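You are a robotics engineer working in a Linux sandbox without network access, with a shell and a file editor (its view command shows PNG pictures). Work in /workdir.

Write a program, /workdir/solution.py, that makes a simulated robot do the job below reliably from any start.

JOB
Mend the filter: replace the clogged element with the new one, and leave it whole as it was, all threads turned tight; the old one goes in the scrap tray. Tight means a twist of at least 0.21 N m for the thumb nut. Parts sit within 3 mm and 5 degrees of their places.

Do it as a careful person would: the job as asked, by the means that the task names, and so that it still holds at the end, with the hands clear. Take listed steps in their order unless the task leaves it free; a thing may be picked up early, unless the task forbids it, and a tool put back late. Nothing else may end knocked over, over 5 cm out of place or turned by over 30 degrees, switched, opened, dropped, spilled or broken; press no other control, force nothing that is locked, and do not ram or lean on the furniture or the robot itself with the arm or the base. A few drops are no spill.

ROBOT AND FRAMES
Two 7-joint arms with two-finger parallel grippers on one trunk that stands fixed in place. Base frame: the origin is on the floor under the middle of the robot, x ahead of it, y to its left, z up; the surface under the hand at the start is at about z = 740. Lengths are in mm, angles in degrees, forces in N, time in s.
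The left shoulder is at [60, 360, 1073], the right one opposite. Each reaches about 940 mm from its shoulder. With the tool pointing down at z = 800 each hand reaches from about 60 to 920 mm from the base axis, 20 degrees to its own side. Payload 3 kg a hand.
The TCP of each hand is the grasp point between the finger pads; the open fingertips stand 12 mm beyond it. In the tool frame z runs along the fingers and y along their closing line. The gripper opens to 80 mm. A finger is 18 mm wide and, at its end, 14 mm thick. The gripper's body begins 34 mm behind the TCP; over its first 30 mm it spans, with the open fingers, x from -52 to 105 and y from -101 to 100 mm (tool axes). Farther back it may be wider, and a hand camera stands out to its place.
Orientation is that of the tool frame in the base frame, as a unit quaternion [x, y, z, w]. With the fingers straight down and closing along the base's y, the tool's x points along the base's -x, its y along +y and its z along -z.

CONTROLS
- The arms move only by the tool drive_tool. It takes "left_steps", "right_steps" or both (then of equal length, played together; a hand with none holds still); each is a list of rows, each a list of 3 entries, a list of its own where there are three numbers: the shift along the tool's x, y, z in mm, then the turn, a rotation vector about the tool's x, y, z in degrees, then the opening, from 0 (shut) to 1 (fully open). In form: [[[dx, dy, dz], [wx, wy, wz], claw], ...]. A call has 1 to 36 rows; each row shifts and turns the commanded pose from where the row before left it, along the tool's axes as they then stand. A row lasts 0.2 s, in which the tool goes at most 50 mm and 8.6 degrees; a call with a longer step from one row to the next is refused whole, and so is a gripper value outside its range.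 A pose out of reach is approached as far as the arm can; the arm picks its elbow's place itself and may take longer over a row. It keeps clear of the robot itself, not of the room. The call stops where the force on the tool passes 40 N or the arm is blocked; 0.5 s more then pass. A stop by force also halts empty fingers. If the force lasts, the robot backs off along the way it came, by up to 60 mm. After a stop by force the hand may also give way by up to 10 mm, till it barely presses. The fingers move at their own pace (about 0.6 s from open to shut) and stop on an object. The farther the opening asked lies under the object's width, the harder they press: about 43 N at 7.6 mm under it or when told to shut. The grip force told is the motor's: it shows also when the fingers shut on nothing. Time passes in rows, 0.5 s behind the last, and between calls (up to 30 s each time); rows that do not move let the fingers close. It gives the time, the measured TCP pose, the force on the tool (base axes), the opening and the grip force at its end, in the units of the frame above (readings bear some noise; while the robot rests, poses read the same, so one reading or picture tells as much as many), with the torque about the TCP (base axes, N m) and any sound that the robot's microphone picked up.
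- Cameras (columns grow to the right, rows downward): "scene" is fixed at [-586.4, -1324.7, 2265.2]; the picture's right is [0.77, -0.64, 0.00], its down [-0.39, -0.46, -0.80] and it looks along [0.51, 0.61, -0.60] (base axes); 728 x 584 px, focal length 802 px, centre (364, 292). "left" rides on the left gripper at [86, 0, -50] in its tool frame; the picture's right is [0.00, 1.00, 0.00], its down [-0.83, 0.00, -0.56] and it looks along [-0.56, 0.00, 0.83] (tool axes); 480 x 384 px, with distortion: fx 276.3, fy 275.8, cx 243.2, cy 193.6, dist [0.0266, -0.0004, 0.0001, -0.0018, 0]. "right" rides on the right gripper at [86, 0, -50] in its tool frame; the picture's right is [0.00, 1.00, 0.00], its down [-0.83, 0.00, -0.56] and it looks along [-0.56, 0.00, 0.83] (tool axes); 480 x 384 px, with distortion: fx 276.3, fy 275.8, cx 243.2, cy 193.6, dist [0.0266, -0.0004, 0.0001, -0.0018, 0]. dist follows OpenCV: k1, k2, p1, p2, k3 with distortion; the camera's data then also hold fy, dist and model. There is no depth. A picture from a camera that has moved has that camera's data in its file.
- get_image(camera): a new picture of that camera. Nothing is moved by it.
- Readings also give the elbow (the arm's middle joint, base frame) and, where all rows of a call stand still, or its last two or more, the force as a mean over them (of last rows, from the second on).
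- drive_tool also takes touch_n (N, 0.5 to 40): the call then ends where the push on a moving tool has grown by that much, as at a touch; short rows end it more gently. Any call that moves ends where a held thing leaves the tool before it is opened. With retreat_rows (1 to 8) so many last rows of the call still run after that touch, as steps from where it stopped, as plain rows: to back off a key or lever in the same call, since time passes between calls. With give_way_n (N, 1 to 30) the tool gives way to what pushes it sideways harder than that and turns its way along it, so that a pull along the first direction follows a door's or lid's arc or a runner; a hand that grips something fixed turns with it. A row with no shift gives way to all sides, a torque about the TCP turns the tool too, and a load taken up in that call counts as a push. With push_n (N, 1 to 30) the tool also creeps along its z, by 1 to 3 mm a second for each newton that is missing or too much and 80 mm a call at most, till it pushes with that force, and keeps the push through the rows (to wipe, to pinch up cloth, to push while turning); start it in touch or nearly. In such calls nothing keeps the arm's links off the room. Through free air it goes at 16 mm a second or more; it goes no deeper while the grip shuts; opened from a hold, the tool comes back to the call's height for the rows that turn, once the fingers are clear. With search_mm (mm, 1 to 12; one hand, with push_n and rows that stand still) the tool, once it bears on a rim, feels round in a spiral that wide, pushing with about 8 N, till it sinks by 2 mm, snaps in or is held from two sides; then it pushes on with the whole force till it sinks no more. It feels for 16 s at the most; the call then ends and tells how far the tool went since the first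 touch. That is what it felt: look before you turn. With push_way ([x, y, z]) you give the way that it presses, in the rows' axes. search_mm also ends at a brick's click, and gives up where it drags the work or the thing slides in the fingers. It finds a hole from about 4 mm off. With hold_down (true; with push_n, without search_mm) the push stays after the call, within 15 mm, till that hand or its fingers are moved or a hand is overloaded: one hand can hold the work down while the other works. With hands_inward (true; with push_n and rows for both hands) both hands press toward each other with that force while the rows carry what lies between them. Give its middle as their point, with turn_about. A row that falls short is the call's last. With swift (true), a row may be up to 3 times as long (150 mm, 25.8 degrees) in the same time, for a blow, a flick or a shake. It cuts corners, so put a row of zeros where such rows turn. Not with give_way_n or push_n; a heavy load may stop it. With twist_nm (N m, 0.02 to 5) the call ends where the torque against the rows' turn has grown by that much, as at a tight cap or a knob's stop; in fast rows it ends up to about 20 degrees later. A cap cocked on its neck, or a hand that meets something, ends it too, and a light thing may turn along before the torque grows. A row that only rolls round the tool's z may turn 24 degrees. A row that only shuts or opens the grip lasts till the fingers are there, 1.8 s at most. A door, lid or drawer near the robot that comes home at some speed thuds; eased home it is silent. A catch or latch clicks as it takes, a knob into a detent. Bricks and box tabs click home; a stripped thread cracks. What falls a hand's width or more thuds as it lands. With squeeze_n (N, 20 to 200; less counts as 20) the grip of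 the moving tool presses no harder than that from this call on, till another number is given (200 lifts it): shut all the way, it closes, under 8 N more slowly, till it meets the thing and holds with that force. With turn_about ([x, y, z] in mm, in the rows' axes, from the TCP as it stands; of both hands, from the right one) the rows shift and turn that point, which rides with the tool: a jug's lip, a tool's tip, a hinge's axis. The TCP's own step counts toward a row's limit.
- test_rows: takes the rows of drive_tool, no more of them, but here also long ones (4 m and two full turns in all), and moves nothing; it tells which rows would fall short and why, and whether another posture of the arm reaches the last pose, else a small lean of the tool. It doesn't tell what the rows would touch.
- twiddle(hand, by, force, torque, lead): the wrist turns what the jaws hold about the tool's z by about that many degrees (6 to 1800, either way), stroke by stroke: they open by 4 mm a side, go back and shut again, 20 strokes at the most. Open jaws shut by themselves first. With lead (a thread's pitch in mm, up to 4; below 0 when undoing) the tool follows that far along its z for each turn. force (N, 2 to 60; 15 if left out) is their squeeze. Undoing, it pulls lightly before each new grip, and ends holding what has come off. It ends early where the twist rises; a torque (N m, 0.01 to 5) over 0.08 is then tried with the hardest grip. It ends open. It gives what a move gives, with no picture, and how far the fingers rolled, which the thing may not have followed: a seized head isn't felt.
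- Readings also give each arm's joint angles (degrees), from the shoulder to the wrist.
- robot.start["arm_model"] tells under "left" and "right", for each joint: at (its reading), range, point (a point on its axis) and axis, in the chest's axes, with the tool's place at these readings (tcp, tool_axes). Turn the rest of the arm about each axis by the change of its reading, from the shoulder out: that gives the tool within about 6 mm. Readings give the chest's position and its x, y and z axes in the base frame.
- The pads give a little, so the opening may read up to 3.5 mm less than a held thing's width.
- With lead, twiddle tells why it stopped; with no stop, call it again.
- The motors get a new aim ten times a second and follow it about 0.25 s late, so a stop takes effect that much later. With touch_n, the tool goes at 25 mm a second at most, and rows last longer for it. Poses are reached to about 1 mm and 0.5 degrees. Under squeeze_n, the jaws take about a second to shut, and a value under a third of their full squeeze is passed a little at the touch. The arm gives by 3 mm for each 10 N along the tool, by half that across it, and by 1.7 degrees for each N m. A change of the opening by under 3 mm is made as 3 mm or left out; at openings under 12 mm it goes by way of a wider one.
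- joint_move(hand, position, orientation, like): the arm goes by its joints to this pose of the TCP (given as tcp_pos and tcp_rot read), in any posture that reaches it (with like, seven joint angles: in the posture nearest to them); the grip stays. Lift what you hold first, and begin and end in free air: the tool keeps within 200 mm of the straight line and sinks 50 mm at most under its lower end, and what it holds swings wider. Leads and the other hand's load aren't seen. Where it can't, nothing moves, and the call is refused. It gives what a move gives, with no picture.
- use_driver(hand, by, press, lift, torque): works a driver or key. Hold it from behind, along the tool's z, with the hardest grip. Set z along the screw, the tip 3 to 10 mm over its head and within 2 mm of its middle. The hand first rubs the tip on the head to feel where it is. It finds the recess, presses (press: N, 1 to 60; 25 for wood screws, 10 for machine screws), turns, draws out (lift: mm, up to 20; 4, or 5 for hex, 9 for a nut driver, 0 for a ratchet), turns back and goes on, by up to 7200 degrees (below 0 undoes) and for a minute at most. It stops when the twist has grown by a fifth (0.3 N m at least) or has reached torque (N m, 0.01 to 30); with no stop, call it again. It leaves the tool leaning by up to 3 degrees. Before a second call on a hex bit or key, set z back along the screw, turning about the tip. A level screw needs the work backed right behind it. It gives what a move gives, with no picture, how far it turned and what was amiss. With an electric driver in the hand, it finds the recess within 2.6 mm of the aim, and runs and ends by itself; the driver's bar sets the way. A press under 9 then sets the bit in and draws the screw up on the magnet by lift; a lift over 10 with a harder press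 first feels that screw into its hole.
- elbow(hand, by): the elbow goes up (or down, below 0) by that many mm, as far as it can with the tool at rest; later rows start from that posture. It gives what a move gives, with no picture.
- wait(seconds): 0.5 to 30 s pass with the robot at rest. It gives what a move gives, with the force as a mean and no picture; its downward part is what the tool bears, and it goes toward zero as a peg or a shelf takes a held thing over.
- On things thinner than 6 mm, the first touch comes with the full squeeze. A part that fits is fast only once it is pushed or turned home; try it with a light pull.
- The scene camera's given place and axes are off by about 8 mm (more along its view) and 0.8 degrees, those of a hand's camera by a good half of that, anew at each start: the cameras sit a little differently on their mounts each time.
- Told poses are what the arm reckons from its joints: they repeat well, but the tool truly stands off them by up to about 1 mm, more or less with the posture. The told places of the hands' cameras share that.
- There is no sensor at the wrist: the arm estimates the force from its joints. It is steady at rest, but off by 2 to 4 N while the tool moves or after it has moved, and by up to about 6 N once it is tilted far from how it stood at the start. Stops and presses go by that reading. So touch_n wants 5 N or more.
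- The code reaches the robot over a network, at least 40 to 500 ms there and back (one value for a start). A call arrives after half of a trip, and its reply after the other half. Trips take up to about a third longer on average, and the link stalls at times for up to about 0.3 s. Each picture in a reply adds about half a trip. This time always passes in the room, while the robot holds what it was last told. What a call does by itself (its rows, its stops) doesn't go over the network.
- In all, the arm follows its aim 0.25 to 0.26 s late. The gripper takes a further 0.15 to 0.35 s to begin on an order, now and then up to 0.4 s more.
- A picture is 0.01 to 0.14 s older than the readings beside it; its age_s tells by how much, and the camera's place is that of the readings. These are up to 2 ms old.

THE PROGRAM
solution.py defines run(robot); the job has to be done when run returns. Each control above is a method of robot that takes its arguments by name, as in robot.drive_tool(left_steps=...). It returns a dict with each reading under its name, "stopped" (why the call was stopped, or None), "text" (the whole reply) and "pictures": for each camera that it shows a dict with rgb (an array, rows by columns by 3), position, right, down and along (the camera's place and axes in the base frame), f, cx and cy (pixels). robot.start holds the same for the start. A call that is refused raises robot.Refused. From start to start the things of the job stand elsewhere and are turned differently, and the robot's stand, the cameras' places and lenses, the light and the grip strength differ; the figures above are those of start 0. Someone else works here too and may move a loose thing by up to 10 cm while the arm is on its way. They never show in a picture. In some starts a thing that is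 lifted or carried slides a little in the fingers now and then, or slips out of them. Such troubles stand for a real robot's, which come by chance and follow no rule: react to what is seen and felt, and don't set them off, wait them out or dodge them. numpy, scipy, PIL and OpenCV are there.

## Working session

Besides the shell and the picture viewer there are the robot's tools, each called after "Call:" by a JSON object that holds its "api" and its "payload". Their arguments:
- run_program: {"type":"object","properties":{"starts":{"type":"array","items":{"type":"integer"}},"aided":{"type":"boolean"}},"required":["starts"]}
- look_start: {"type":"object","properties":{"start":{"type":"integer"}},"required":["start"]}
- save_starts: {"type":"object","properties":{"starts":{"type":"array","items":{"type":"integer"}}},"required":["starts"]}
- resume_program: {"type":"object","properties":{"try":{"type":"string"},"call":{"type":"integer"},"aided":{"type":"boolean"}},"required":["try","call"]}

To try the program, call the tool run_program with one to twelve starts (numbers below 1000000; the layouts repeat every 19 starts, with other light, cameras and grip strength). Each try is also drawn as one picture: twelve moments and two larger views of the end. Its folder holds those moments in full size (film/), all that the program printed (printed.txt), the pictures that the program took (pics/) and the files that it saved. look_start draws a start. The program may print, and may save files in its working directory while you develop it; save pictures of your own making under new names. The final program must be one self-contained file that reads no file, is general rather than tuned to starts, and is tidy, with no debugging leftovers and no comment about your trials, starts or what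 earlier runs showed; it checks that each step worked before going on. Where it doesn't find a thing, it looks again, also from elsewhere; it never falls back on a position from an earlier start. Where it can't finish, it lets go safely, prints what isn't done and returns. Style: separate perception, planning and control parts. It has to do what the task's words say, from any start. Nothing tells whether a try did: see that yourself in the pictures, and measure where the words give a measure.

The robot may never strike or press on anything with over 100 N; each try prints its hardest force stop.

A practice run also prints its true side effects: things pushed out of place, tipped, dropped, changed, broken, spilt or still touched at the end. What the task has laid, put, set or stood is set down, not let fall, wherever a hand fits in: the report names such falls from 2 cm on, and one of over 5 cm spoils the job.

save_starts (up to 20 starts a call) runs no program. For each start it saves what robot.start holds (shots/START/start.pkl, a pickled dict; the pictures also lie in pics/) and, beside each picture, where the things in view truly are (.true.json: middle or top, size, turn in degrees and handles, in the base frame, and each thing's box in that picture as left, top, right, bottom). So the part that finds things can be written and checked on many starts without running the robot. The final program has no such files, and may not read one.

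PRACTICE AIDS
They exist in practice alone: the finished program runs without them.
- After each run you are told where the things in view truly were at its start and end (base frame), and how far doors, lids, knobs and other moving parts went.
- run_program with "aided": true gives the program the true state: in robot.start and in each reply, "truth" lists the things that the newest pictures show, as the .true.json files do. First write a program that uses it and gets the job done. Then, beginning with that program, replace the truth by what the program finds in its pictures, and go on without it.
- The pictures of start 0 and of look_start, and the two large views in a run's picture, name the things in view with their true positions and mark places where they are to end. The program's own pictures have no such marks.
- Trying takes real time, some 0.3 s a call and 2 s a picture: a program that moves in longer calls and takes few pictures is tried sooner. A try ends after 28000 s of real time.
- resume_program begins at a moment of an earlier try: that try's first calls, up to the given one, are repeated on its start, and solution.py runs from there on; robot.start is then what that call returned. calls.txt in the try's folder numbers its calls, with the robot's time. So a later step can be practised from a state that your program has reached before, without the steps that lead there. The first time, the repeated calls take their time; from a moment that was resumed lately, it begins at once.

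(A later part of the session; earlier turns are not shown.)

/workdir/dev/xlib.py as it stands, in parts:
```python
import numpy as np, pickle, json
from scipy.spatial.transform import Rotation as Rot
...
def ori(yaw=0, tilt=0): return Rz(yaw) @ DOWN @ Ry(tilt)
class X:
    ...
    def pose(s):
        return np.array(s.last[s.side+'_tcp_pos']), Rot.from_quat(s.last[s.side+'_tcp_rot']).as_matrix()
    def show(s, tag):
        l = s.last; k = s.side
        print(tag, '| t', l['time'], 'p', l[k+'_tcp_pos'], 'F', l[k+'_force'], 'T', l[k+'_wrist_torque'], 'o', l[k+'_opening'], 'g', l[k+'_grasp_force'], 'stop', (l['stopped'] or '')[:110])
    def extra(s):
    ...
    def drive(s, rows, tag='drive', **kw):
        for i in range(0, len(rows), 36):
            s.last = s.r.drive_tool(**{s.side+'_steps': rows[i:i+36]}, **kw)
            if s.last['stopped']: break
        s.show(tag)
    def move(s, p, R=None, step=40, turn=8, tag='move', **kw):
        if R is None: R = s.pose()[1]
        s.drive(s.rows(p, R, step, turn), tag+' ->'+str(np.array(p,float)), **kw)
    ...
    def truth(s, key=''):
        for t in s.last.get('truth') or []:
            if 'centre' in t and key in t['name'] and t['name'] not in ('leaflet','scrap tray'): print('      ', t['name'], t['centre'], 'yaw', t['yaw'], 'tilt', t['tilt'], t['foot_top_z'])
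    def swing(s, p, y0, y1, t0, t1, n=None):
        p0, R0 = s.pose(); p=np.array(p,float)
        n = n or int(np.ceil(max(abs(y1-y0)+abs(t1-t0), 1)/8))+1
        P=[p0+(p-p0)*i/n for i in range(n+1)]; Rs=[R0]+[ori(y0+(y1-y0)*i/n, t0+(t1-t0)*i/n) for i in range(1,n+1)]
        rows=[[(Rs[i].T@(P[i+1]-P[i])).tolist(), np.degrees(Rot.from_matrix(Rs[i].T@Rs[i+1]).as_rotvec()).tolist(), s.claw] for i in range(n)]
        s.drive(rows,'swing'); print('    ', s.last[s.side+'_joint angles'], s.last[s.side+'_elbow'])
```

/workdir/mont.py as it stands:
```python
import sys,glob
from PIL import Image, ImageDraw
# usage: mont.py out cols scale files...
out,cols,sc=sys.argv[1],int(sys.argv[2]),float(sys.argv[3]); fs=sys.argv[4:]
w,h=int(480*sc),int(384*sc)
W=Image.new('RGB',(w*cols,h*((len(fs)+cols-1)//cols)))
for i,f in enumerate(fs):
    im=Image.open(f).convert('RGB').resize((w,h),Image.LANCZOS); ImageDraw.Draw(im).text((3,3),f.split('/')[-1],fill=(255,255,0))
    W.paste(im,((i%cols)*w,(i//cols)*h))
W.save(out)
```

Call:
{"api": "run_program", "payload": {"starts": [0,4,5,8,12,16,17,18], "aided": true}}

```text
start 0: the program ran to its end; ended at 49 s after 25 calls; force stops 0; side effects: none; picture: runs/010_start0/film.png
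truly, at the start (base frame, mm): new element middle [500.0, -34.0, 785.0], turned -78.0 degrees; element retainer middle [410.0, 0.0, 877.0], turned -90.0 degrees; filter cover middle [410.0, 0.0, 850.0], turned -90.0 degrees; thumb nut middle [410.0, 0.0, 918.0], turned -90.0 degrees; clogged element middle [410.0, 0.0, 832.0], turned -90.0 degrees; scrap tray top [400.0, -160.0, 754.0], turned -90.0 degrees; leaflet middle [682.0, -10.0, 883.0], turned -94.0 degrees; scrap tray middle [400.0, -160.0, 767.0], turned -90.0 degrees
truly, at the end (base frame, mm): new element middle [500.0, -34.0, 785.0], turned -78.0 degrees; element retainer middle [410.0, 0.0, 877.0], turned -90.0 degrees; filter cover middle [410.0, 0.0, 850.0], turned -90.0 degrees; thumb nut middle [410.0, 0.0, 918.0], turned -90.0 degrees; clogged element middle [410.0, 0.0, 832.0], turned -90.0 degrees; scrap tray top [400.0, -160.0, 754.0], turned -90.0 degrees; scrap tray middle [400.0, -160.0, 767.0], turned -90.0 degrees; leaflet middle [682.0, -10.0, 883.0], turned -94.0 degrees

start 4: the program ran to its end; ended at 34 s after 25 calls; force stops 0; side effects: none; picture: runs/010_start4/film.png
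truly, at the start (base frame, mm): new element middle [475.0, 284.0, 785.0], turned -59.0 degrees; element retainer middle [460.0, 100.0, 877.0], turned -90.0 degrees; filter cover middle [460.0, 100.0, 850.0], turned -90.0 degrees; thumb nut middle [460.0, 100.0, 918.0], turned -90.0 degrees; clogged element middle [460.0, 100.0, 832.0], turned -90.0 degrees; scrap tray top [450.0, -60.0, 754.0], turned -90.0 degrees; leaflet middle [692.0, 167.0, 883.0], turned -73.0 degrees; scrap tray middle [450.0, -60.0, 767.0], turned -90.0 degrees
truly, at the end (base frame, mm): new element middle [475.0, 284.0, 785.0], turned -59.0 degrees; element retainer middle [460.0, 100.0, 877.0], turned -90.0 degrees; filter cover middle [460.0, 100.0, 850.0], turned -90.0 degrees; thumb nut middle [460.0, 100.0, 918.0], turned -90.0 degrees; clogged element middle [460.0, 100.0, 832.0], turned -90.0 degrees; scrap tray top [450.0, -60.0, 754.0], turned -90.0 degrees; scrap tray middle [450.0, -60.0, 767.0], turned -90.0 degrees; leaflet middle [692.0, 167.0, 883.0], turned -73.0 degrees

start 5: the program ran to its end; ended at 33 s after 25 calls; force stops 0; side effects: none; picture: runs/010_start5/film.png
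truly, at the start (base frame, mm): new element middle [330.0, -128.0, 785.0], turned -5.0 degrees; element retainer middle [460.0, -100.0, 877.0], turned -90.0 degrees; filter cover middle [460.0, -100.0, 850.0], turned -90.0 degrees; thumb nut middle [460.0, -100.0, 918.0], turned -90.0 degrees; clogged element middle [460.0, -100.0, 832.0], turned -90.0 degrees; scrap tray top [450.0, -260.0, 754.0], turned -90.0 degrees; leaflet middle [672.0, -50.0, 883.0], turned -88.0 degrees; scrap tray middle [450.0, -260.0, 767.0], turned -90.0 degrees
truly, at the end (base frame, mm): new element middle [330.0, -128.0, 785.0], turned -5.0 degrees; element retainer middle [460.0, -100.0, 877.0], turned -90.0 degrees; filter cover middle [460.0, -100.0, 850.0], turned -90.0 degrees; thumb nut middle [460.0, -100.0, 918.0], turned -90.0 degrees; clogged element middle [460.0, -100.0, 832.0], turned -90.0 degrees; scrap tray top [450.0, -260.0, 754.0], turned -90.0 degrees; leaflet middle [672.0, -50.0, 883.0], turned -88.0 degrees; scrap tray middle [450.0, -260.0, 767.0], turned -90.0 degrees

start 8: the program crashed; ended at 27 s after 22 calls; force stops 0; side effects: none; picture: runs/010_start8/film.png
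truly, at the start (base frame, mm): new element middle [740.0, 142.0, 785.0], turned 110.0 degrees; element retainer middle [710.0, 0.0, 877.0], turned -90.0 degrees; filter cover middle [710.0, 0.0, 850.0], turned -90.0 degrees; thumb nut middle [710.0, 0.0, 918.0], turned -90.0 degrees; clogged element middle [710.0, 0.0, 832.0], turned -90.0 degrees; scrap tray top [700.0, -160.0, 754.0], turned -90.0 degrees
truly, at the end (base frame, mm): new element middle [740.0, 142.0, 785.0], turned 110.0 degrees; element retainer middle [710.0, 0.0, 877.0], turned -90.0 degrees; filter cover middle [710.0, 0.0, 850.0], turned -90.0 degrees; thumb nut middle [710.0, 0.0, 918.0], turned -90.0 degrees; clogged element middle [710.0, 0.0, 832.0], turned -90.0 degrees; scrap tray top [700.0, -160.0, 754.0], turned -90.0 degrees; scrap tray middle [700.0, -160.0, 767.0], turned -90.0 degrees; leaflet middle [1000.0, 102.0, 883.0], turned -79.0 degrees
Traceback (most recent call last):
  File "solution.py", line 76, in run
    sw(up(950),-90,-170,0,0); x.pic(tag='c')
    ~~^^^^^^^^^^^^^^^^^^^^^^
  File "solution.py", line 63, in sw
    x.drive([[(Rs[i].T@(P[i+1]-P[i])).tolist(), np.degrees(Rot.from_matrix(Rs[i].T@Rs[i+1]).as_rotvec()).tolist(), 1.0] for i in range(n)], str(p))
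    ~~~~~~~^^^^^^^^^^^^^^^^^^^^^^^^^^^^^^^^^^^^^^^^^^^^^^^^^^^^^^^^^^^^^^^^^^^^^^^^^^^^^^^^^^^^^^^^^^^^^^^^^^^^^^^^^^^^^^^^^^^^^^^^^^^^^^^^^^^^^^^^
  File "solution.py", line 29, in drive
    s.last = s.r.drive_tool(**{s.side+'_steps': rows[i:i+36]}, **kw)
             ~~~~~~~~~~~~~~^^^^^^^^^^^^^^^^^^^^^^^^^^^^^^^^^^^^^^^^^
Refused: row 1 steps farther than a row can; nothing moved

start 12: the program crashed; ended at 28 s after 22 calls; force stops 0; side effects: none; picture: runs/010_start12/film.png
truly, at the start (base frame, mm): new element middle [785.0, 174.0, 785.0], turned 121.0 degrees; element retainer middle [760.0, 50.0, 877.0], turned -90.0 degrees; filter cover middle [760.0, 50.0, 850.0], turned -90.0 degrees; thumb nut middle [760.0, 50.0, 918.0], turned -90.0 degrees; clogged element middle [760.0, 50.0, 832.0], turned -90.0 degrees; scrap tray top [750.0, -110.0, 754.0], turned -90.0 degrees; scrap tray middle [750.0, -110.0, 767.0], turned -90.0 degrees
truly, at the end (base frame, mm): new element middle [785.0, 174.0, 785.0], turned 121.0 degrees; element retainer middle [760.0, 50.0, 877.0], turned -90.0 degrees; filter cover middle [760.0, 50.0, 850.0], turned -90.0 degrees; thumb nut middle [760.0, 50.0, 918.0], turned -90.0 degrees; clogged element middle [760.0, 50.0, 832.0], turned -90.0 degrees; scrap tray top [750.0, -110.0, 754.0], turned -90.0 degrees; scrap tray middle [750.0, -110.0, 767.0], turned -90.0 degrees; leaflet middle [1048.0, 62.0, 883.0], turned -106.0 degrees
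Traceback (most recent call last):
  File "solution.py", line 76, in run
    sw(up(950),-90,-170,0,0); x.pic(tag='c')
    ~~^^^^^^^^^^^^^^^^^^^^^^
  File "solution.py", line 63, in sw
    x.drive([[(Rs[i].T@(P[i+1]-P[i])).tolist(), np.degrees(Rot.from_matrix(Rs[i].T@Rs[i+1]).as_rotvec()).tolist(), 1.0] for i in range(n)], str(p))
    ~~~~~~~^^^^^^^^^^^^^^^^^^^^^^^^^^^^^^^^^^^^^^^^^^^^^^^^^^^^^^^^^^^^^^^^^^^^^^^^^^^^^^^^^^^^^^^^^^^^^^^^^^^^^^^^^^^^^^^^^^^^^^^^^^^^^^^^^^^^^^^^
  File "solution.py", line 29, in drive
    s.last = s.r.drive_tool(**{s.side+'_steps': rows[i:i+36]}, **kw)
             ~~~~~~~~~~~~~~^^^^^^^^^^^^^^^^^^^^^^^^^^^^^^^^^^^^^^^^^
Refused: row 1 steps farther than a row can; nothing moved

start 16: the program ran to its end; ended at 35 s after 25 calls; force stops 0; side effects: none; picture: runs/010_start16/film.png
truly, at the start (base frame, mm): element retainer middle [410.0, 0.0, 877.0], turned -90.0 degrees; filter cover middle [410.0, 0.0, 850.0], turned -90.0 degrees; thumb nut middle [410.0, 0.0, 918.0], turned -90.0 degrees; clogged element middle [410.0, 0.0, 832.0], turned -90.0 degrees; scrap tray top [400.0, -160.0, 754.0], turned -90.0 degrees; leaflet middle [651.0, 93.0, 883.0], turned -90.0 degrees
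truly, at the end (base frame, mm): new element middle [289.0, 106.0, 785.0], turned 14.0 degrees; element retainer middle [410.0, 0.0, 877.0], turned -90.0 degrees; filter cover middle [410.0, 0.0, 850.0], turned -90.0 degrees; thumb nut middle [410.0, 0.0, 918.0], turned -90.0 degrees; clogged element middle [410.0, 0.0, 832.0], turned -90.0 degrees; scrap tray top [400.0, -160.0, 754.0], turned -90.0 degrees; scrap tray middle [400.0, -160.0, 767.0], turned -90.0 degrees; leaflet middle [651.0, 93.0, 883.0], turned -90.0 degrees

start 17: the program ran to its end; ended at 33 s after 25 calls; force stops 0; side effects: none; picture: runs/010_start17/film.png
truly, at the start (base frame, mm): new element middle [493.0, 60.0, 785.0], turned -98.0 degrees; element retainer middle [510.0, -50.0, 877.0], turned -90.0 degrees; filter cover middle [510.0, -50.0, 850.0], turned -90.0 degrees; thumb nut middle [510.0, -50.0, 918.0], turned -90.0 degrees; clogged element middle [510.0, -50.0, 832.0], turned -90.0 degrees; scrap tray top [500.0, -210.0, 754.0], turned -90.0 degrees; leaflet middle [713.0, -42.0, 883.0], turned -82.0 degrees; scrap tray middle [500.0, -210.0, 767.0], turned -90.0 degrees
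truly, at the end (base frame, mm): new element middle [493.0, 60.0, 785.0], turned -98.0 degrees; element retainer middle [510.0, -50.0, 877.0], turned -90.0 degrees; filter cover middle [510.0, -50.0, 850.0], turned -90.0 degrees; thumb nut middle [510.0, -50.0, 918.0], turned -90.0 degrees; clogged element middle [510.0, -50.0, 832.0], turned -90.0 degrees; scrap tray top [500.0, -210.0, 754.0], turned -90.0 degrees; leaflet middle [713.0, -42.0, 883.0], turned -82.0 degrees; scrap tray middle [500.0, -210.0, 767.0], turned -90.0 degrees

start 18: the program ran to its end; ended at 32 s after 25 calls; force stops 0; side effects: none; picture: runs/010_start18/film.png
truly, at the start (base frame, mm): new element middle [379.0, 79.0, 785.0], turned -36.0 degrees; element retainer middle [410.0, -50.0, 877.0], turned -90.0 degrees; filter cover middle [410.0, -50.0, 850.0], turned -90.0 degrees; thumb nut middle [410.0, -50.0, 918.0], turned -90.0 degrees; clogged element middle [410.0, -50.0, 832.0], turned -90.0 degrees; scrap tray top [400.0, -210.0, 754.0], turned -90.0 degrees; leaflet middle [663.0, -53.0, 883.0], turned -101.0 degrees; scrap tray middle [400.0, -210.0, 767.0], turned -90.0 degrees
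truly, at the end (base frame, mm): new element middle [379.0, 79.0, 785.0], turned -36.0 degrees; element retainer middle [410.0, -50.0, 877.0], turned -90.0 degrees; filter cover middle [410.0, -50.0, 850.0], turned -90.0 degrees; thumb nut middle [410.0, -50.0, 918.0], turned -90.0 degrees; clogged element middle [410.0, -50.0, 832.0], turned -90.0 degrees; scrap tray top [400.0, -210.0, 754.0], turned -90.0 degrees; scrap tray middle [400.0, -210.0, 767.0], turned -90.0 degrees; leaflet middle [663.0, -53.0, 883.0], turned -101.0 degrees
```

```bash
cd /workdir; cat runs/010_start0/log.txt runs/010_start12/log.txt; python3 mont.py pics/m.png 4 1.0 $(for s in 0 5 12 16; do ls runs/010_start$s/pics/*left.png | sed -n '2p;3p;4p;10p'; done)
```

```text
move ->[ 330. -680. 1230.] 3.6 [ 330.7 -679.5 1230.5] [-19.9, -28.0, -23.0, 120.9, -10.8, 85.2, 10.3] None
[ 500.  180. 1190.] 5.3 [ 500.2  179.9 1190.3] [10.1, 0.1, 8.4, 98.4, 7.9, 104.7, 19.2] None
[ 500.  -60. 1190.] 8.2 [ 498.4  -60.1 1190.1] [25.4, 25.8, 18.0, 65.4, 9.6, 108.9, 44.3] None
[ 390.  230. 1100.] 12.1 [ 390.8  229.1 1098.4] [10.4, -19.6, 6.2, 132.8, 8.8, 90.9, 14.1] None
[ 380.   60. 1040.] 15.1 [ 380.4   60.8 1040.5] [17.9, -18.5, 24.3, 141.6, 9.1, 55.6, 35.9] None
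[350. -50. 990.] 17.4 [349.2 -49.7 989.4] [20.4, -2.0, 34.3, 133.4, 1.4, 48.5, 53.8] None
[440.   0. 990.] 20.4 [440.1  -0.2 990.4] [15.1, 1.9, 28.5, 129.2, -1.1, 49.2, 44.4] None
[410.   0. 950.] 23.2 [410.7   0.4 949.4] [16.3, 2.7, 29.4, 135.4, -1.9, 42.3, 47.2] None
[410.   0. 950.] 29.7 [409.5  -0.7 950.1] [130.9, 35.4, -87.3, 132.6, 44.6, 54.8, 104.5] None
[410.   0. 960.] 32.6 [410.2  -0.  960.4] [144.2, 11.0, -104.0, 144.7, 89.6, 41.4, 58.3] None
[410.   0. 950.] 40.2 [410.2  -0.2 950.1] [141.1, -35.4, -93.0, 132.3, -44.2, 55.1, -13.7] None
[410.   0. 950.] 44.0 [410.1   0.2 950.3] [140.8, -50.8, -89.3, 131.0, -58.2, 65.6, -84.8] None
[410.   0. 960.] 48.3 [410.    0.3 958.4] [163.8, -57.0, -90.7, 121.7, -78.2, 107.9, -26.4] None
move ->[ 330. -680. 1230.] 3.3 [ 330.  -680.9 1230.9] [-13.3, -29.3, -28.3, 120.3, -13.0, 86.0, 12.4] None
[ 500.  180. 1190.] 4.8 [ 499.4  180.5 1190. ] [10.0, 0.2, 8.5, 98.4, 7.8, 105.0, 19.2] None
[ 500.  -60. 1190.] 7.2 [ 499.4  -60.6 1190.4] [25.4, 25.6, 18.1, 65.7, 9.2, 108.3, 44.4] None
[ 740.  280. 1100.] 10.7 [ 716.   247.3 1106.1] [6.2, 55.6, 7.5, 24.9, -1.1, 124.3, 11.4] None
[ 730.  110. 1040.] 13.4 [ 729.9  109.6 1041.4] [14.1, 32.0, 8.6, 77.7, -4.9, 70.3, 23.2] None
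[700.   0. 990.] 15.3 [699.7  -0.1 990.2] [22.3, 38.6, 9.9, 74.5, -6.5, 67.5, 32.3] None
[790.  50. 990.] 17.2 [789.7  50.1 990.1] [19.9, 59.0, 7.7, 38.8, -6.5, 82.5, 24.9] None
[760.  50. 950.] 18.8 [760.8  50.9 949.8] [18.9, 48.2, 8.0, 64.0, -6.8, 67.9, 27.0] None
[760.  50. 950.] 22.4 [759.   49.7 949.8] [28.0, 48.3, -6.6, 63.5, 5.3, 68.7, 111.6] None
[760.  50. 960.] 24.9 [760.6  50.2 959.2] [5.2, 42.5, 15.2, 81.1, 42.7, 52.7, 79.8] None
[760.  50. 950.] 27.5 [759.   50.3 957.1] [10.6, 70.4, 16.8, 26.7, 17.5, 96.1, 70.1] None
```

View /workdir/pics/m.png

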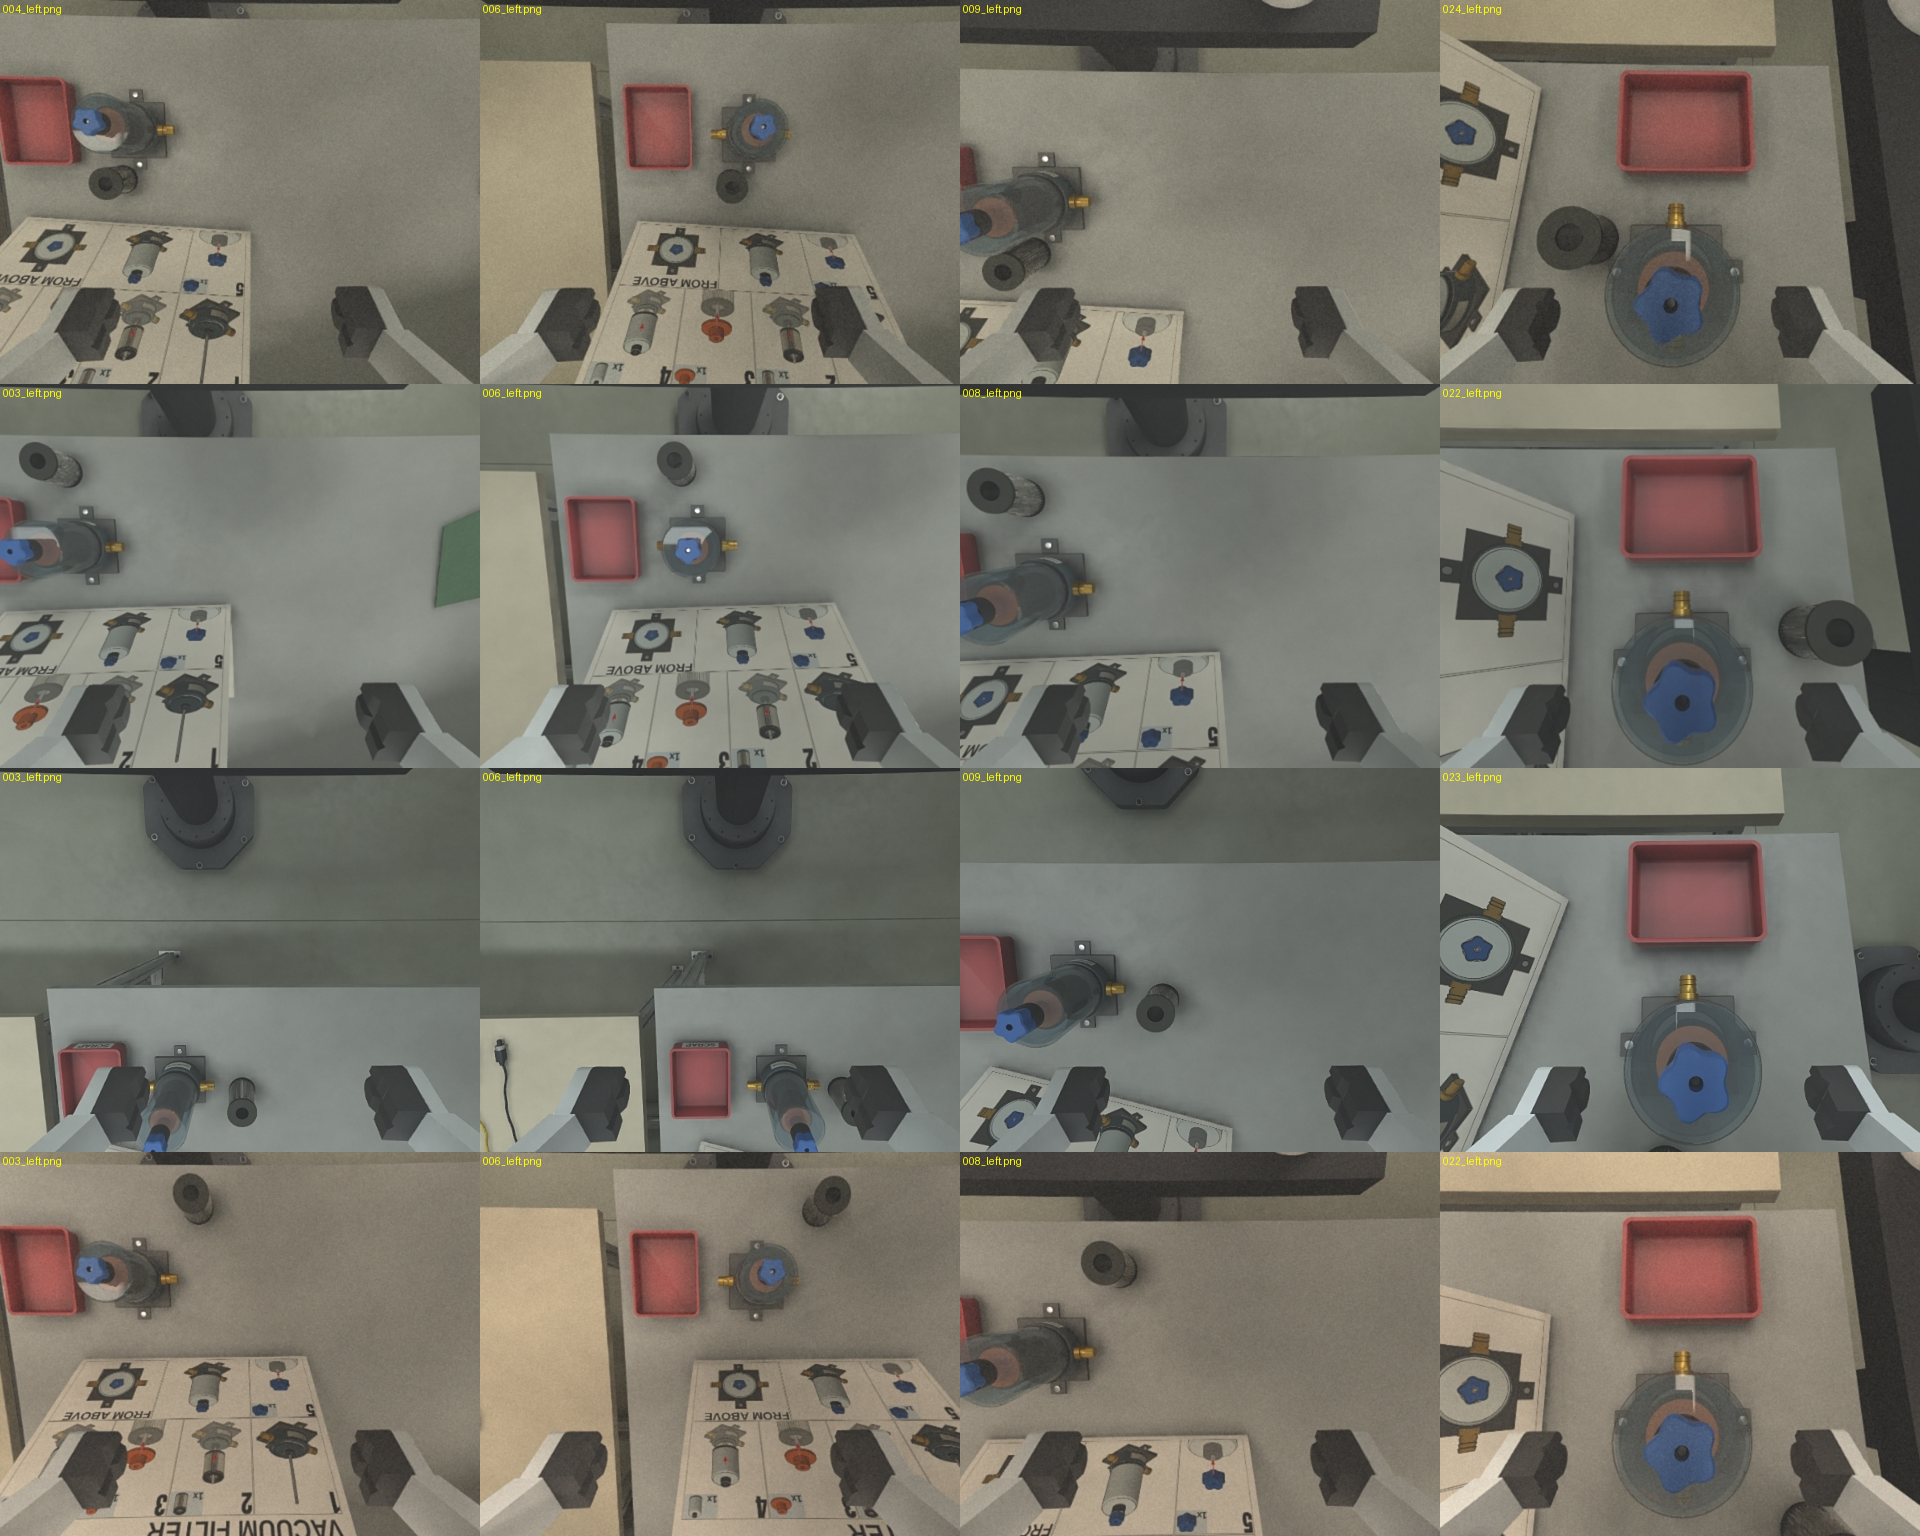

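```bash
cd /workdir; cat > dev/t_kin.py <<'E'
import pickle,numpy as np,glob
from scipy.spatial.transform import Rotation as Rot
np.set_printoptions(precision=1,suppress=True,linewidth=170)
def rot(a,t):
    K=np.array([[0,-a[2],a[1]],[a[2],0,-a[0]],[-a[1],a[0],0]]); return np.eye(3)+np.sin(t)*K+(1-np.cos(t))*K@K
class K:
    def __init__(s,st,side='left'):
        m=st['arm_model'][side]; c=np.array(st['chest position'])
        s.at=np.array(m['at']); s.pt=np.array(m['point'])+c; s.ax=np.array(m['axis']); s.ax/=np.linalg.norm(s.ax,axis=1)[:,None]; s.tcp=np.array(m['tcp'])+c; s.R=np.array(m['tool_axes']).T; s.rng=np.array(m['range'])
    def fk(s,q):
        R=np.eye(3);t=np.zeros(3);P=[];A=[]
        for i in range(7):
            P.append(R@s.pt[i]+t);A.append(R@s.ax[i])
            r=rot(s.ax[i],np.radians(q[i]-s.at[i])); t=t+R@(s.pt[i]-r@s.pt[i]); R=R@r
        return R@s.tcp+t,R@s.R,np.array(P),np.array(A)
    def follow(s,q,p1,R1,n=12,g=0,qn=None):
        p0,R0,_,_=s.fk(q); w=Rot.from_matrix(R1@R0.T).as_rotvec()
        for i in range(1,n+1):
            pt=p0+(p1-p0)*i/n; Rt=Rot.from_rotvec(w*i/n).as_matrix()@R0
            for it in range(3):
                p,R,P,A=s.fk(q); J=np.vstack([np.cross(A,p-P).T/300,A.T]); e=np.r_[(pt-p)/300,Rot.from_matrix(Rt@R.T).as_rotvec()]
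                Ji=J.T@np.linalg.inv(J@J.T+1e-5*np.eye(6)); dq=np.degrees(Ji@e)
                if g: dq+=(np.eye(7)-Ji@J)@(qn-q)*g
                q=q+dq
        return q
if __name__=='__main__':
  for s in (4,17):
    st=pickle.load(open(f'shots/{s}/start.pkl','rb')); k=K(st); sh=pickle.load(open(f'runs/010_start{s}/shots.pkl','rb'))
    q=np.array(st['left_joint angles'])
    for d in sh:
        p1=np.array(d['left_tcp_pos']);R1=Rot.from_quat(d['left_tcp_rot']).as_matrix(); qa=np.array(d['left_joint angles'])
        print(p1,qa,'pred',k.follow(q,p1,R1),'fkerr',k.fk(qa)[0]-p1); q=qa
E
python3 dev/t_kin.py
```

```text
[ 499.1  179.5 1191. ] [  9.6   0.3   9.2  98.2   7.8 105.2  19.1] pred [  9.6   0.3   9.1  98.2   7.9 105.3  19. ] fkerr [-0.3 -0.8 -0.4]
[ 501.1  -60.  1190.4] [ 25.   25.9  18.6  65.3   9.1 108.4  44.6] pred [ 24.9  26.   18.7  65.2   9.1 108.6  44.6] fkerr [-0.2 -0.8  0.1]
[ 438.4  329.4 1097.5] [  2.9 -14.3   0.7 127.8   1.8  91.5   3.1] pred [  2.6 -14.3   1.  127.8   1.8  91.4   3.2] fkerr [-0.3  0.3 -0.1]
[ 430.8  160.  1040.7] [ 11.8 -20.4  16.  144.1   6.8  56.1  23.3] pred [ 11.8 -20.5  16.  144.2   6.7  56.   23.4] fkerr [-0.1 -0.5  0.2]
[398.8  50.1 990. ] [ 16.2  -9.8  26.2 141.7   5.8  47.   38. ] pred [ 16.2  -9.9  26.3 141.8   5.8  46.9  37.9] fkerr [ 0.2 -0.1  0. ]
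[490.9  99.5 989.9] [ 10.5  -1.5  20.5 133.1   1.2  48.5  30.4] pred [ 10.4  -1.5  20.6 133.1   1.2  48.5  30.4] fkerr [ 0.2  0.  -0.1]
[459.8  99.6 949.8] [ 11.6  -1.7  21.5 140.4   0.7  41.1  32.5] pred [ 11.5  -1.7  21.6 140.4   0.6  41.1  32.6] fkerr [ 0.1  0.4 -0.2]
[460.   99.9 949.9] [-55.9 -36.9  87.4 137.   46.8  55.6  89.9] pred [ 10.   -1.7  23.  140.3   1.2  41.3 122.1] fkerr [-0.1  0.   0. ]
[459.7  99.4 960.2] [-45.5 -11.8  68.5 145.9  79.8  51.9  53. ] pred [-45.8 -12.   68.8 145.9  79.9  52.   53. ] fkerr [ 0.1 -0.1  0.1]
[459.7  99.6 950.7] [-60.2  23.3  93.2 138.6 -32.2  47.7 -34.1] pred [-57.  -47.9  86.4 135.7  55.8  63.4 263.8] fkerr [-0.1  0.3 -0.3]
[460.  100.4 948.7] [ -57.5   41.7   92.7  136.5  -51.2   58.7 -100.9] pred [ -57.4   41.8   92.7  136.5  -51.3   58.8 -100.8] fkerr [0.6 0.2 0.3]
[458.9 100.2 960.3] [-20.5  16.6  70.4 130.4 -58.2  78.3 -36.9] pred [-20.1  16.1  69.9 130.5 -57.9  77.9 -37.1] fkerr [ 0.4 -0.2 -0.1]
[ 499.8  180.2 1190.4] [ 12.1   0.4   6.4  98.2   8.  105.2  18.8] pred [ 12.2   0.3   6.3  98.2   8.  105.1  18.8] fkerr [-0.   0.2 -0.5]
[ 501.1  -60.1 1188.5] [ 26.7  25.7  16.   65.5  10.  108.4  44.3] pred [ 26.8  25.6  15.9  65.7  10.  108.3  44.3] fkerr [0.5 0.1 0. ]
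[ 490.3  179.2 1099.6] [ 11.9  -0.4   7.1 112.3   8.3  91.7  17.4] pred [ 12.   -0.4   7.  112.4   8.4  91.6  17.3] fkerr [0.4 0.6 0.4]
[ 479.7   10.2 1039.8] [ 22.1   2.1  17.9 120.7  -0.8  58.1  40.6] pred [ 22.2   2.   17.8 120.8  -0.8  57.9  40.6] fkerr [-0.2 -0.1 -0. ]
[ 449.8 -100.2  989.3] [ 29.4  15.1  21.6 112.5  -7.1  53.3  54.2] pred [ 29.5  15.1  21.5 112.6  -7.1  53.2  54.2] fkerr [ 0.2 -0.2  0.5]
[540.1 -49.3 991.1] [ 24.   19.6  18.  105.5  -6.9  56.1  44.9] pred [ 23.8  19.6  18.2 105.5  -6.9  56.2  44.9] fkerr [-0.   0.  -0.7]
[510.1 -50.1 949.1] [ 25.2  19.3  18.2 112.8  -7.8  49.1  47.6] pred [ 25.1  19.3  18.2 112.8  -7.8  49.1  47.7] fkerr [-0.4 -0.3 -0.6]
[510.4 -50.3 950.8] [ 82.4  24.3 -43.1 112.2  21.3  51.2 118.3] pred [ 36.5  18.2   6.2 112.9  -2.6  48.7 134. ] fkerr [ 0.4 -0.5  0.1]
[509.7 -49.7 959.4] [ 62.6  14.4 -26.  124.8  79.5  40.2  64.7] pred [ 63.9  14.6 -27.3 124.8  80.   40.4  64.5] fkerr [0.1 0.1 0.2]
[510.2 -49.8 950.2] [ 56.8  19.  -15.4 112.6   6.8  49.6 -52.6] pred [100.6  38.7 -66.1 110.2  41.6  59.9 285.6] fkerr [-0.3  0.4 -0.6]
[509.7 -49.8 949.5] [  47.2   18.1   -5.1  113.3    1.7   48.3 -128.5] pred [  47.2   18.1   -5.1  113.3    1.8   48.2 -128.4] fkerr [0.5 0.4 0.4]
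[509.4 -50.  961.5] [ 72.5  29.6 -21.9  99.6 -31.8  74.1 -53.8] pred [ 71.2  29.3 -20.3  99.6 -32.5  74.3 -53.3] fkerr [0.3 0.1 0.3]
```

```bash
cd /workdir; cat > dev/t_cal.py <<'E'
import pickle,numpy as np,cv2
from scipy.spatial.transform import Rotation as Rot
from scipy.optimize import least_squares
from scipy import ndimage as ndi
np.set_printoptions(precision=2,suppress=True,linewidth=170)
def proj(pic,C,Rc,X):
    c=(np.atleast_2d(X)-C)@Rc; x=c[:,0]/c[:,2];y=c[:,1]/c[:,2]; k1,k2,p1,p2,k3=pic['dist']; r2=x*x+y*y; g=1+k1*r2+k2*r2**2
    return np.c_[pic['f']*(x*g+2*p1*x*y+p2*(r2+2*x*x))+pic['cx'],pic['fy']*(y*g+p1*(r2+2*y*y)+2*p2*x*y)+pic['cy']]
def cam(pic): return np.array(pic['position']),np.array([pic['right'],pic['down'],pic['along']]).T
def hole(pic,uv,rad):
    im=cv2.GaussianBlur(pic['rgb'].astype(np.float32),(0,0),0.8); b=im[...,2]-im[...,0]
    m=(b/(im.sum(2)+10)>0.12)
    lab,n=ndi.label(ndi.binary_fill_holes(m)&~m); best=None
    for i in range(1,n+1):
        yy,xx=np.nonzero(lab==i); d=np.hypot(xx.mean()-uv[0],yy.mean()-uv[1])
        if len(xx)>0.3*rad*rad and d<rad*5 and (best is None or d<best[0]): best=(d,i)
    if best is None: return None
    h=lab==best[1]; r=ndi.binary_dilation(h,iterations=2); ring=ndi.binary_dilation(r,iterations=2)&~r
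    w=np.clip((np.median(b[ring])-b)/(np.median(b[ring])-np.median(b[h])),0,1); w=np.clip((w-0.25)*2,0,1)*r
    yy,xx=np.mgrid[:384,:480]; return np.array([(w*xx).sum(),(w*yy).sum()])/w.sum(), np.sqrt(w.sum()/np.pi)
for s in (0,4,5,16,17,18):
    sh=pickle.load(open(f'runs/010_start{s}/shots.pkl','rb')); F=[t['centre'] for d in sh for t in d['truth'] if t['name']=='thumb nut'][0]; X0=np.array([F[0],F[1],926.])
    obs=[]
    for d in sh[3:]:
        pic=d['pictures']['left']; C,Rc=cam(pic); uv=proj(pic,C,Rc,X0)[0]; h=hole(pic,uv,3*276/np.linalg.norm(X0-C))
        if h: obs.append((pic,C,Rc,h[0]))
    R=Rot.from_quat(d['left_tcp_rot']).as_matrix()
    def res(v,obs):
        return np.r_[np.concatenate([(proj(pic,C+Rc@v[3:6],Rc@Rot.from_rotvec(np.radians(v[6:9])).as_matrix(),v[:3])[0]-uv)*np.linalg.norm(X0-C)/276 for pic,C,Rc,uv in obs])/0.25, v[3:6]/4, v[6:9]/0.5]
    print(s,'mount',R.T@(C-d['left_tcp_pos']),(R.T@Rc)[:,2],pic['f'],pic['cx'],pic['cy'])
    for o in (obs,[obs[i] for i in range(len(obs)) if i not in (5,8)]):
        r=least_squares(res,np.r_[X0,np.zeros(6)],args=(o,)); cov=np.linalg.inv(r.jac.T@r.jac)
        print('  ',len(o),'X',r.x[:3]-X0,'dC',r.x[3:6],'dR',r.x[6:],'rms mm',(r.fun[:-6].std()*.25).round(2),'sd',np.sqrt(np.diag(cov)))
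E
python3 dev/t_cal.py
```

```text
0 mount [ 86.64  -0.34 -50.38] [-0.56 -0.    0.83] 276.3 243.2 193.6
   9 X [-0.16  0.85  0.53] dC [ 5.24 -1.81 -2.31] dR [-0.05  0.66 -0.02] rms mm 0.08 sd [0.11 0.1  0.33 0.33 0.42 0.44 0.15 0.13 0.13]
   7 X [-0.22  0.89 -0.42] dC [ 5.18 -2.32 -1.6 ] dR [-0.03  0.68  0.  ] rms mm 0.04 sd [0.14 0.13 3.95 0.33 2.23 3.27 0.15 0.13 0.14]
4 mount [ 86.19   0.73 -50.66] [-0.56  0.    0.83] 276.3 243.2 193.6
   9 X [ 0.7   0.28 -0.05] dC [ 5.29 -4.8   9.71] dR [0.44 0.39 0.22] rms mm 0.17 sd [0.1  0.09 0.28 0.28 0.37 0.36 0.13 0.12 0.12]
   7 X [ 0.69  0.4  11.07] dC [5.24 1.39 0.51] dR [0.42 0.44 0.27] rms mm 0.16 sd [0.13 0.12 3.98 0.28 2.25 3.3  0.14 0.12 0.13]
5 mount [ 85.39   0.1  -51.34] [-0.56  0.    0.83] 276.3 243.2 193.6
   8 X [ 0.06 -0.59  0.17] dC [-0.88 -3.13  3.92] dR [0.39 0.47 0.05] rms mm 0.12 sd [0.1  0.1  0.38 0.41 0.73 0.52 0.24 0.17 0.22]
   7 X [ 0.02 -0.56  0.09] dC [-0.86 -3.17  3.81] dR [0.39 0.48 0.07] rms mm 0.11 sd [0.12 0.1  0.4  0.42 0.73 0.53 0.24 0.18 0.23]
16 mount [ 85.95   0.54 -50.69] [-0.56 -0.    0.83] 276.3 243.2 193.6
   9 X [ 0.31 -0.43  0.18] dC [1.26 2.51 3.01] dR [-0.08  0.27  0.16] rms mm 0.13 sd [0.1  0.1  0.32 0.3  0.39 0.41 0.14 0.12 0.13]
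   7 X [ 0.24 -0.43  1.31] dC [1.26 3.17 2.  ] dR [-0.05  0.27  0.15] rms mm 0.13 sd [0.13 0.12 3.97 0.31 2.24 3.28 0.15 0.13 0.13]
17 mount [ 86.18  -0.15 -50.25] [-0.56 -0.    0.83] 276.3 243.2 193.6
   9 X [-0.08  0.93  0.42] dC [-0.32 -1.48  2.82] dR [-0.05  0.06  0.15] rms mm 0.15 sd [0.1  0.09 0.3  0.3  0.39 0.4  0.14 0.12 0.13]
   7 X [0.01 1.01 3.25] dC [-0.34  0.06  0.61] dR [-0.08  0.09  0.15] rms mm 0.14 sd [0.13 0.13 3.99 0.31 2.26 3.28 0.15 0.13 0.13]
18 mount [ 85.62   0.83 -51.1 ] [-0.56 -0.    0.83] 276.3 243.2 193.6
   9 X [-0.2  -1.22  0.48] dC [-1.64  2.91  2.95] dR [-0.23  0.35  0.58] rms mm 0.27 sd [0.1  0.09 0.29 0.3  0.38 0.39 0.14 0.13 0.13]
   7 X [-0.19 -1.26  2.19] dC [-1.55  3.87  1.57] dR [-0.23  0.31  0.55] rms mm 0.3 sd [0.13 0.12 3.99 0.31 2.26 3.27 0.15 0.13 0.13]
```

```bash
cd /workdir; python3 - <<'E'
s=open('dev/xlib.py').read()
i=s.index('    def swing')
s=s[:i]+'''    def swing(s, p, y0, y1, t0, t1, n=None):
        p0, R0 = s.pose(); p=np.array(p,float)
        n = n or int(np.ceil(max((abs(y1-y0)+abs(t1-t0))/7.3, np.linalg.norm(p-p0)/45, 1)))
        P=[p0+(p-p0)*i/n for i in range(n+1)]; Rs=[R0]+[ori(y0+(y1-y0)*i/n, t0+(t1-t0)*i/n) for i in range(1,n+1)]
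        rows=[[(Rs[i].T@(P[i+1]-P[i])).tolist(), np.degrees(Rot.from_matrix(Rs[i].T@Rs[i+1]).as_rotvec()).tolist(), s.claw] for i in range(n)]
        s.drive(rows,'swing')
    def settle(s,p,R,n=2):
        for i in range(n): s.move(p,R,tag='  settle')
'''
s=s.replace("print(tag, '| t'","print(tag, '| t'").replace("'stop', (l['stopped'] or '')[:110])","'j7', l[k+'_joint angles'][6], (l['stopped'] or '')[:90], *[x for x in l['text'].split('\\n') if not x.startswith(('left','right_','chest','time','stopped'))])")
s=s.replace("import numpy as np, pickle, json","import numpy as np, pickle, json, functools\nprint=functools.partial(print,file=open('log.txt','w'),flush=True)")
open('dev/xlib.py','w').write(s)
E
cat > dev/x8.py <<'E'
def run(robot):
    x = X(robot)
    y = X(robot,'right'); y.move([330,-680,1230], ori(-50), step=48); x.last=y.last
    F = np.array([460.,0.,0])
    up = lambda z, dx=0, dy=0: F+np.array([dx,dy,z])
    x.swing(up(1000),0,-220,0,0); R=ori(-220)
    x.move(up(945),R); x.settle(up(945),R,5); x.pic()
    x.move(up(945.3,0.3),R); x.move(up(945.3,0.3),R); 
    x.drive([[[0,0,0],[0,0,0],1.0]],'zero'); x.drive([[[0,0,0],[0,0,0],1.0]],'zero')
    for i in range(4): x.drive([[[0.3,0,0],[0,0,0],1.0]],'x+.3')
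    x.claw=0.55; x.move(up(924),R,step=8); x.settle(up(924),R,2)
    S=264
    for k in range(12):
        x.claw=0
        x.drive([[[0,0,0],[0,0,0],0]]+[[[0,0,-24/360],[0,0,-24],0]]*(S//24),'turn'); x.truth('nut')
        z=x.pose()[0][2]
        if k>=6:
            x.drive([[[0,0,-1.5],[0,0,0],0]]*4,'pull',touch_n=6); x.truth('nut')
            if not x.last['stopped']: break
        x.drive([[[0,0,0],[0,0,0],0.52]]+[[[0,0,0],[0,0,24],0.52]]*(S//24),'back')
    x.pic(); print(x.last['left_joint angles'])
E
cat dev/xlib.py dev/x8.py > solution.py
```

```text
(no output)
```

Call:
{"api": "run_program", "payload": {"starts": [10], "aided": true}}

```text
start 10: the program ran to its end; ended at 87 s after 41 calls; force stops 0; side effects: vf nut is still touched; picture: runs/011_start10/film.png
truly, at the start (base frame, mm): new element middle [345.0, 157.0, 785.0], turned -159.0 degrees; element retainer middle [460.0, 0.0, 877.0], turned -90.0 degrees; filter cover middle [460.0, 0.0, 850.0], turned -90.0 degrees; thumb nut middle [460.0, 0.0, 918.0], turned -90.0 degrees; clogged element middle [460.0, 0.0, 832.0], turned -90.0 degrees; scrap tray top [450.0, -160.0, 754.0], turned -90.0 degrees
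truly, at the end (base frame, mm): new element middle [345.0, 157.0, 785.0], turned -159.0 degrees; element retainer middle [460.0, 0.0, 877.0], turned -90.0 degrees; filter cover middle [460.0, 0.0, 850.0], turned -90.0 degrees; thumb nut middle [461.0, 0.0, 931.0], turned 128.0 degrees; clogged element middle [460.0, 0.0, 832.0], turned -90.0 degrees; scrap tray middle [450.0, -160.0, 767.0], turned -90.0 degrees; leaflet middle [763.0, 39.0, 883.0], turned -97.0 degrees
```

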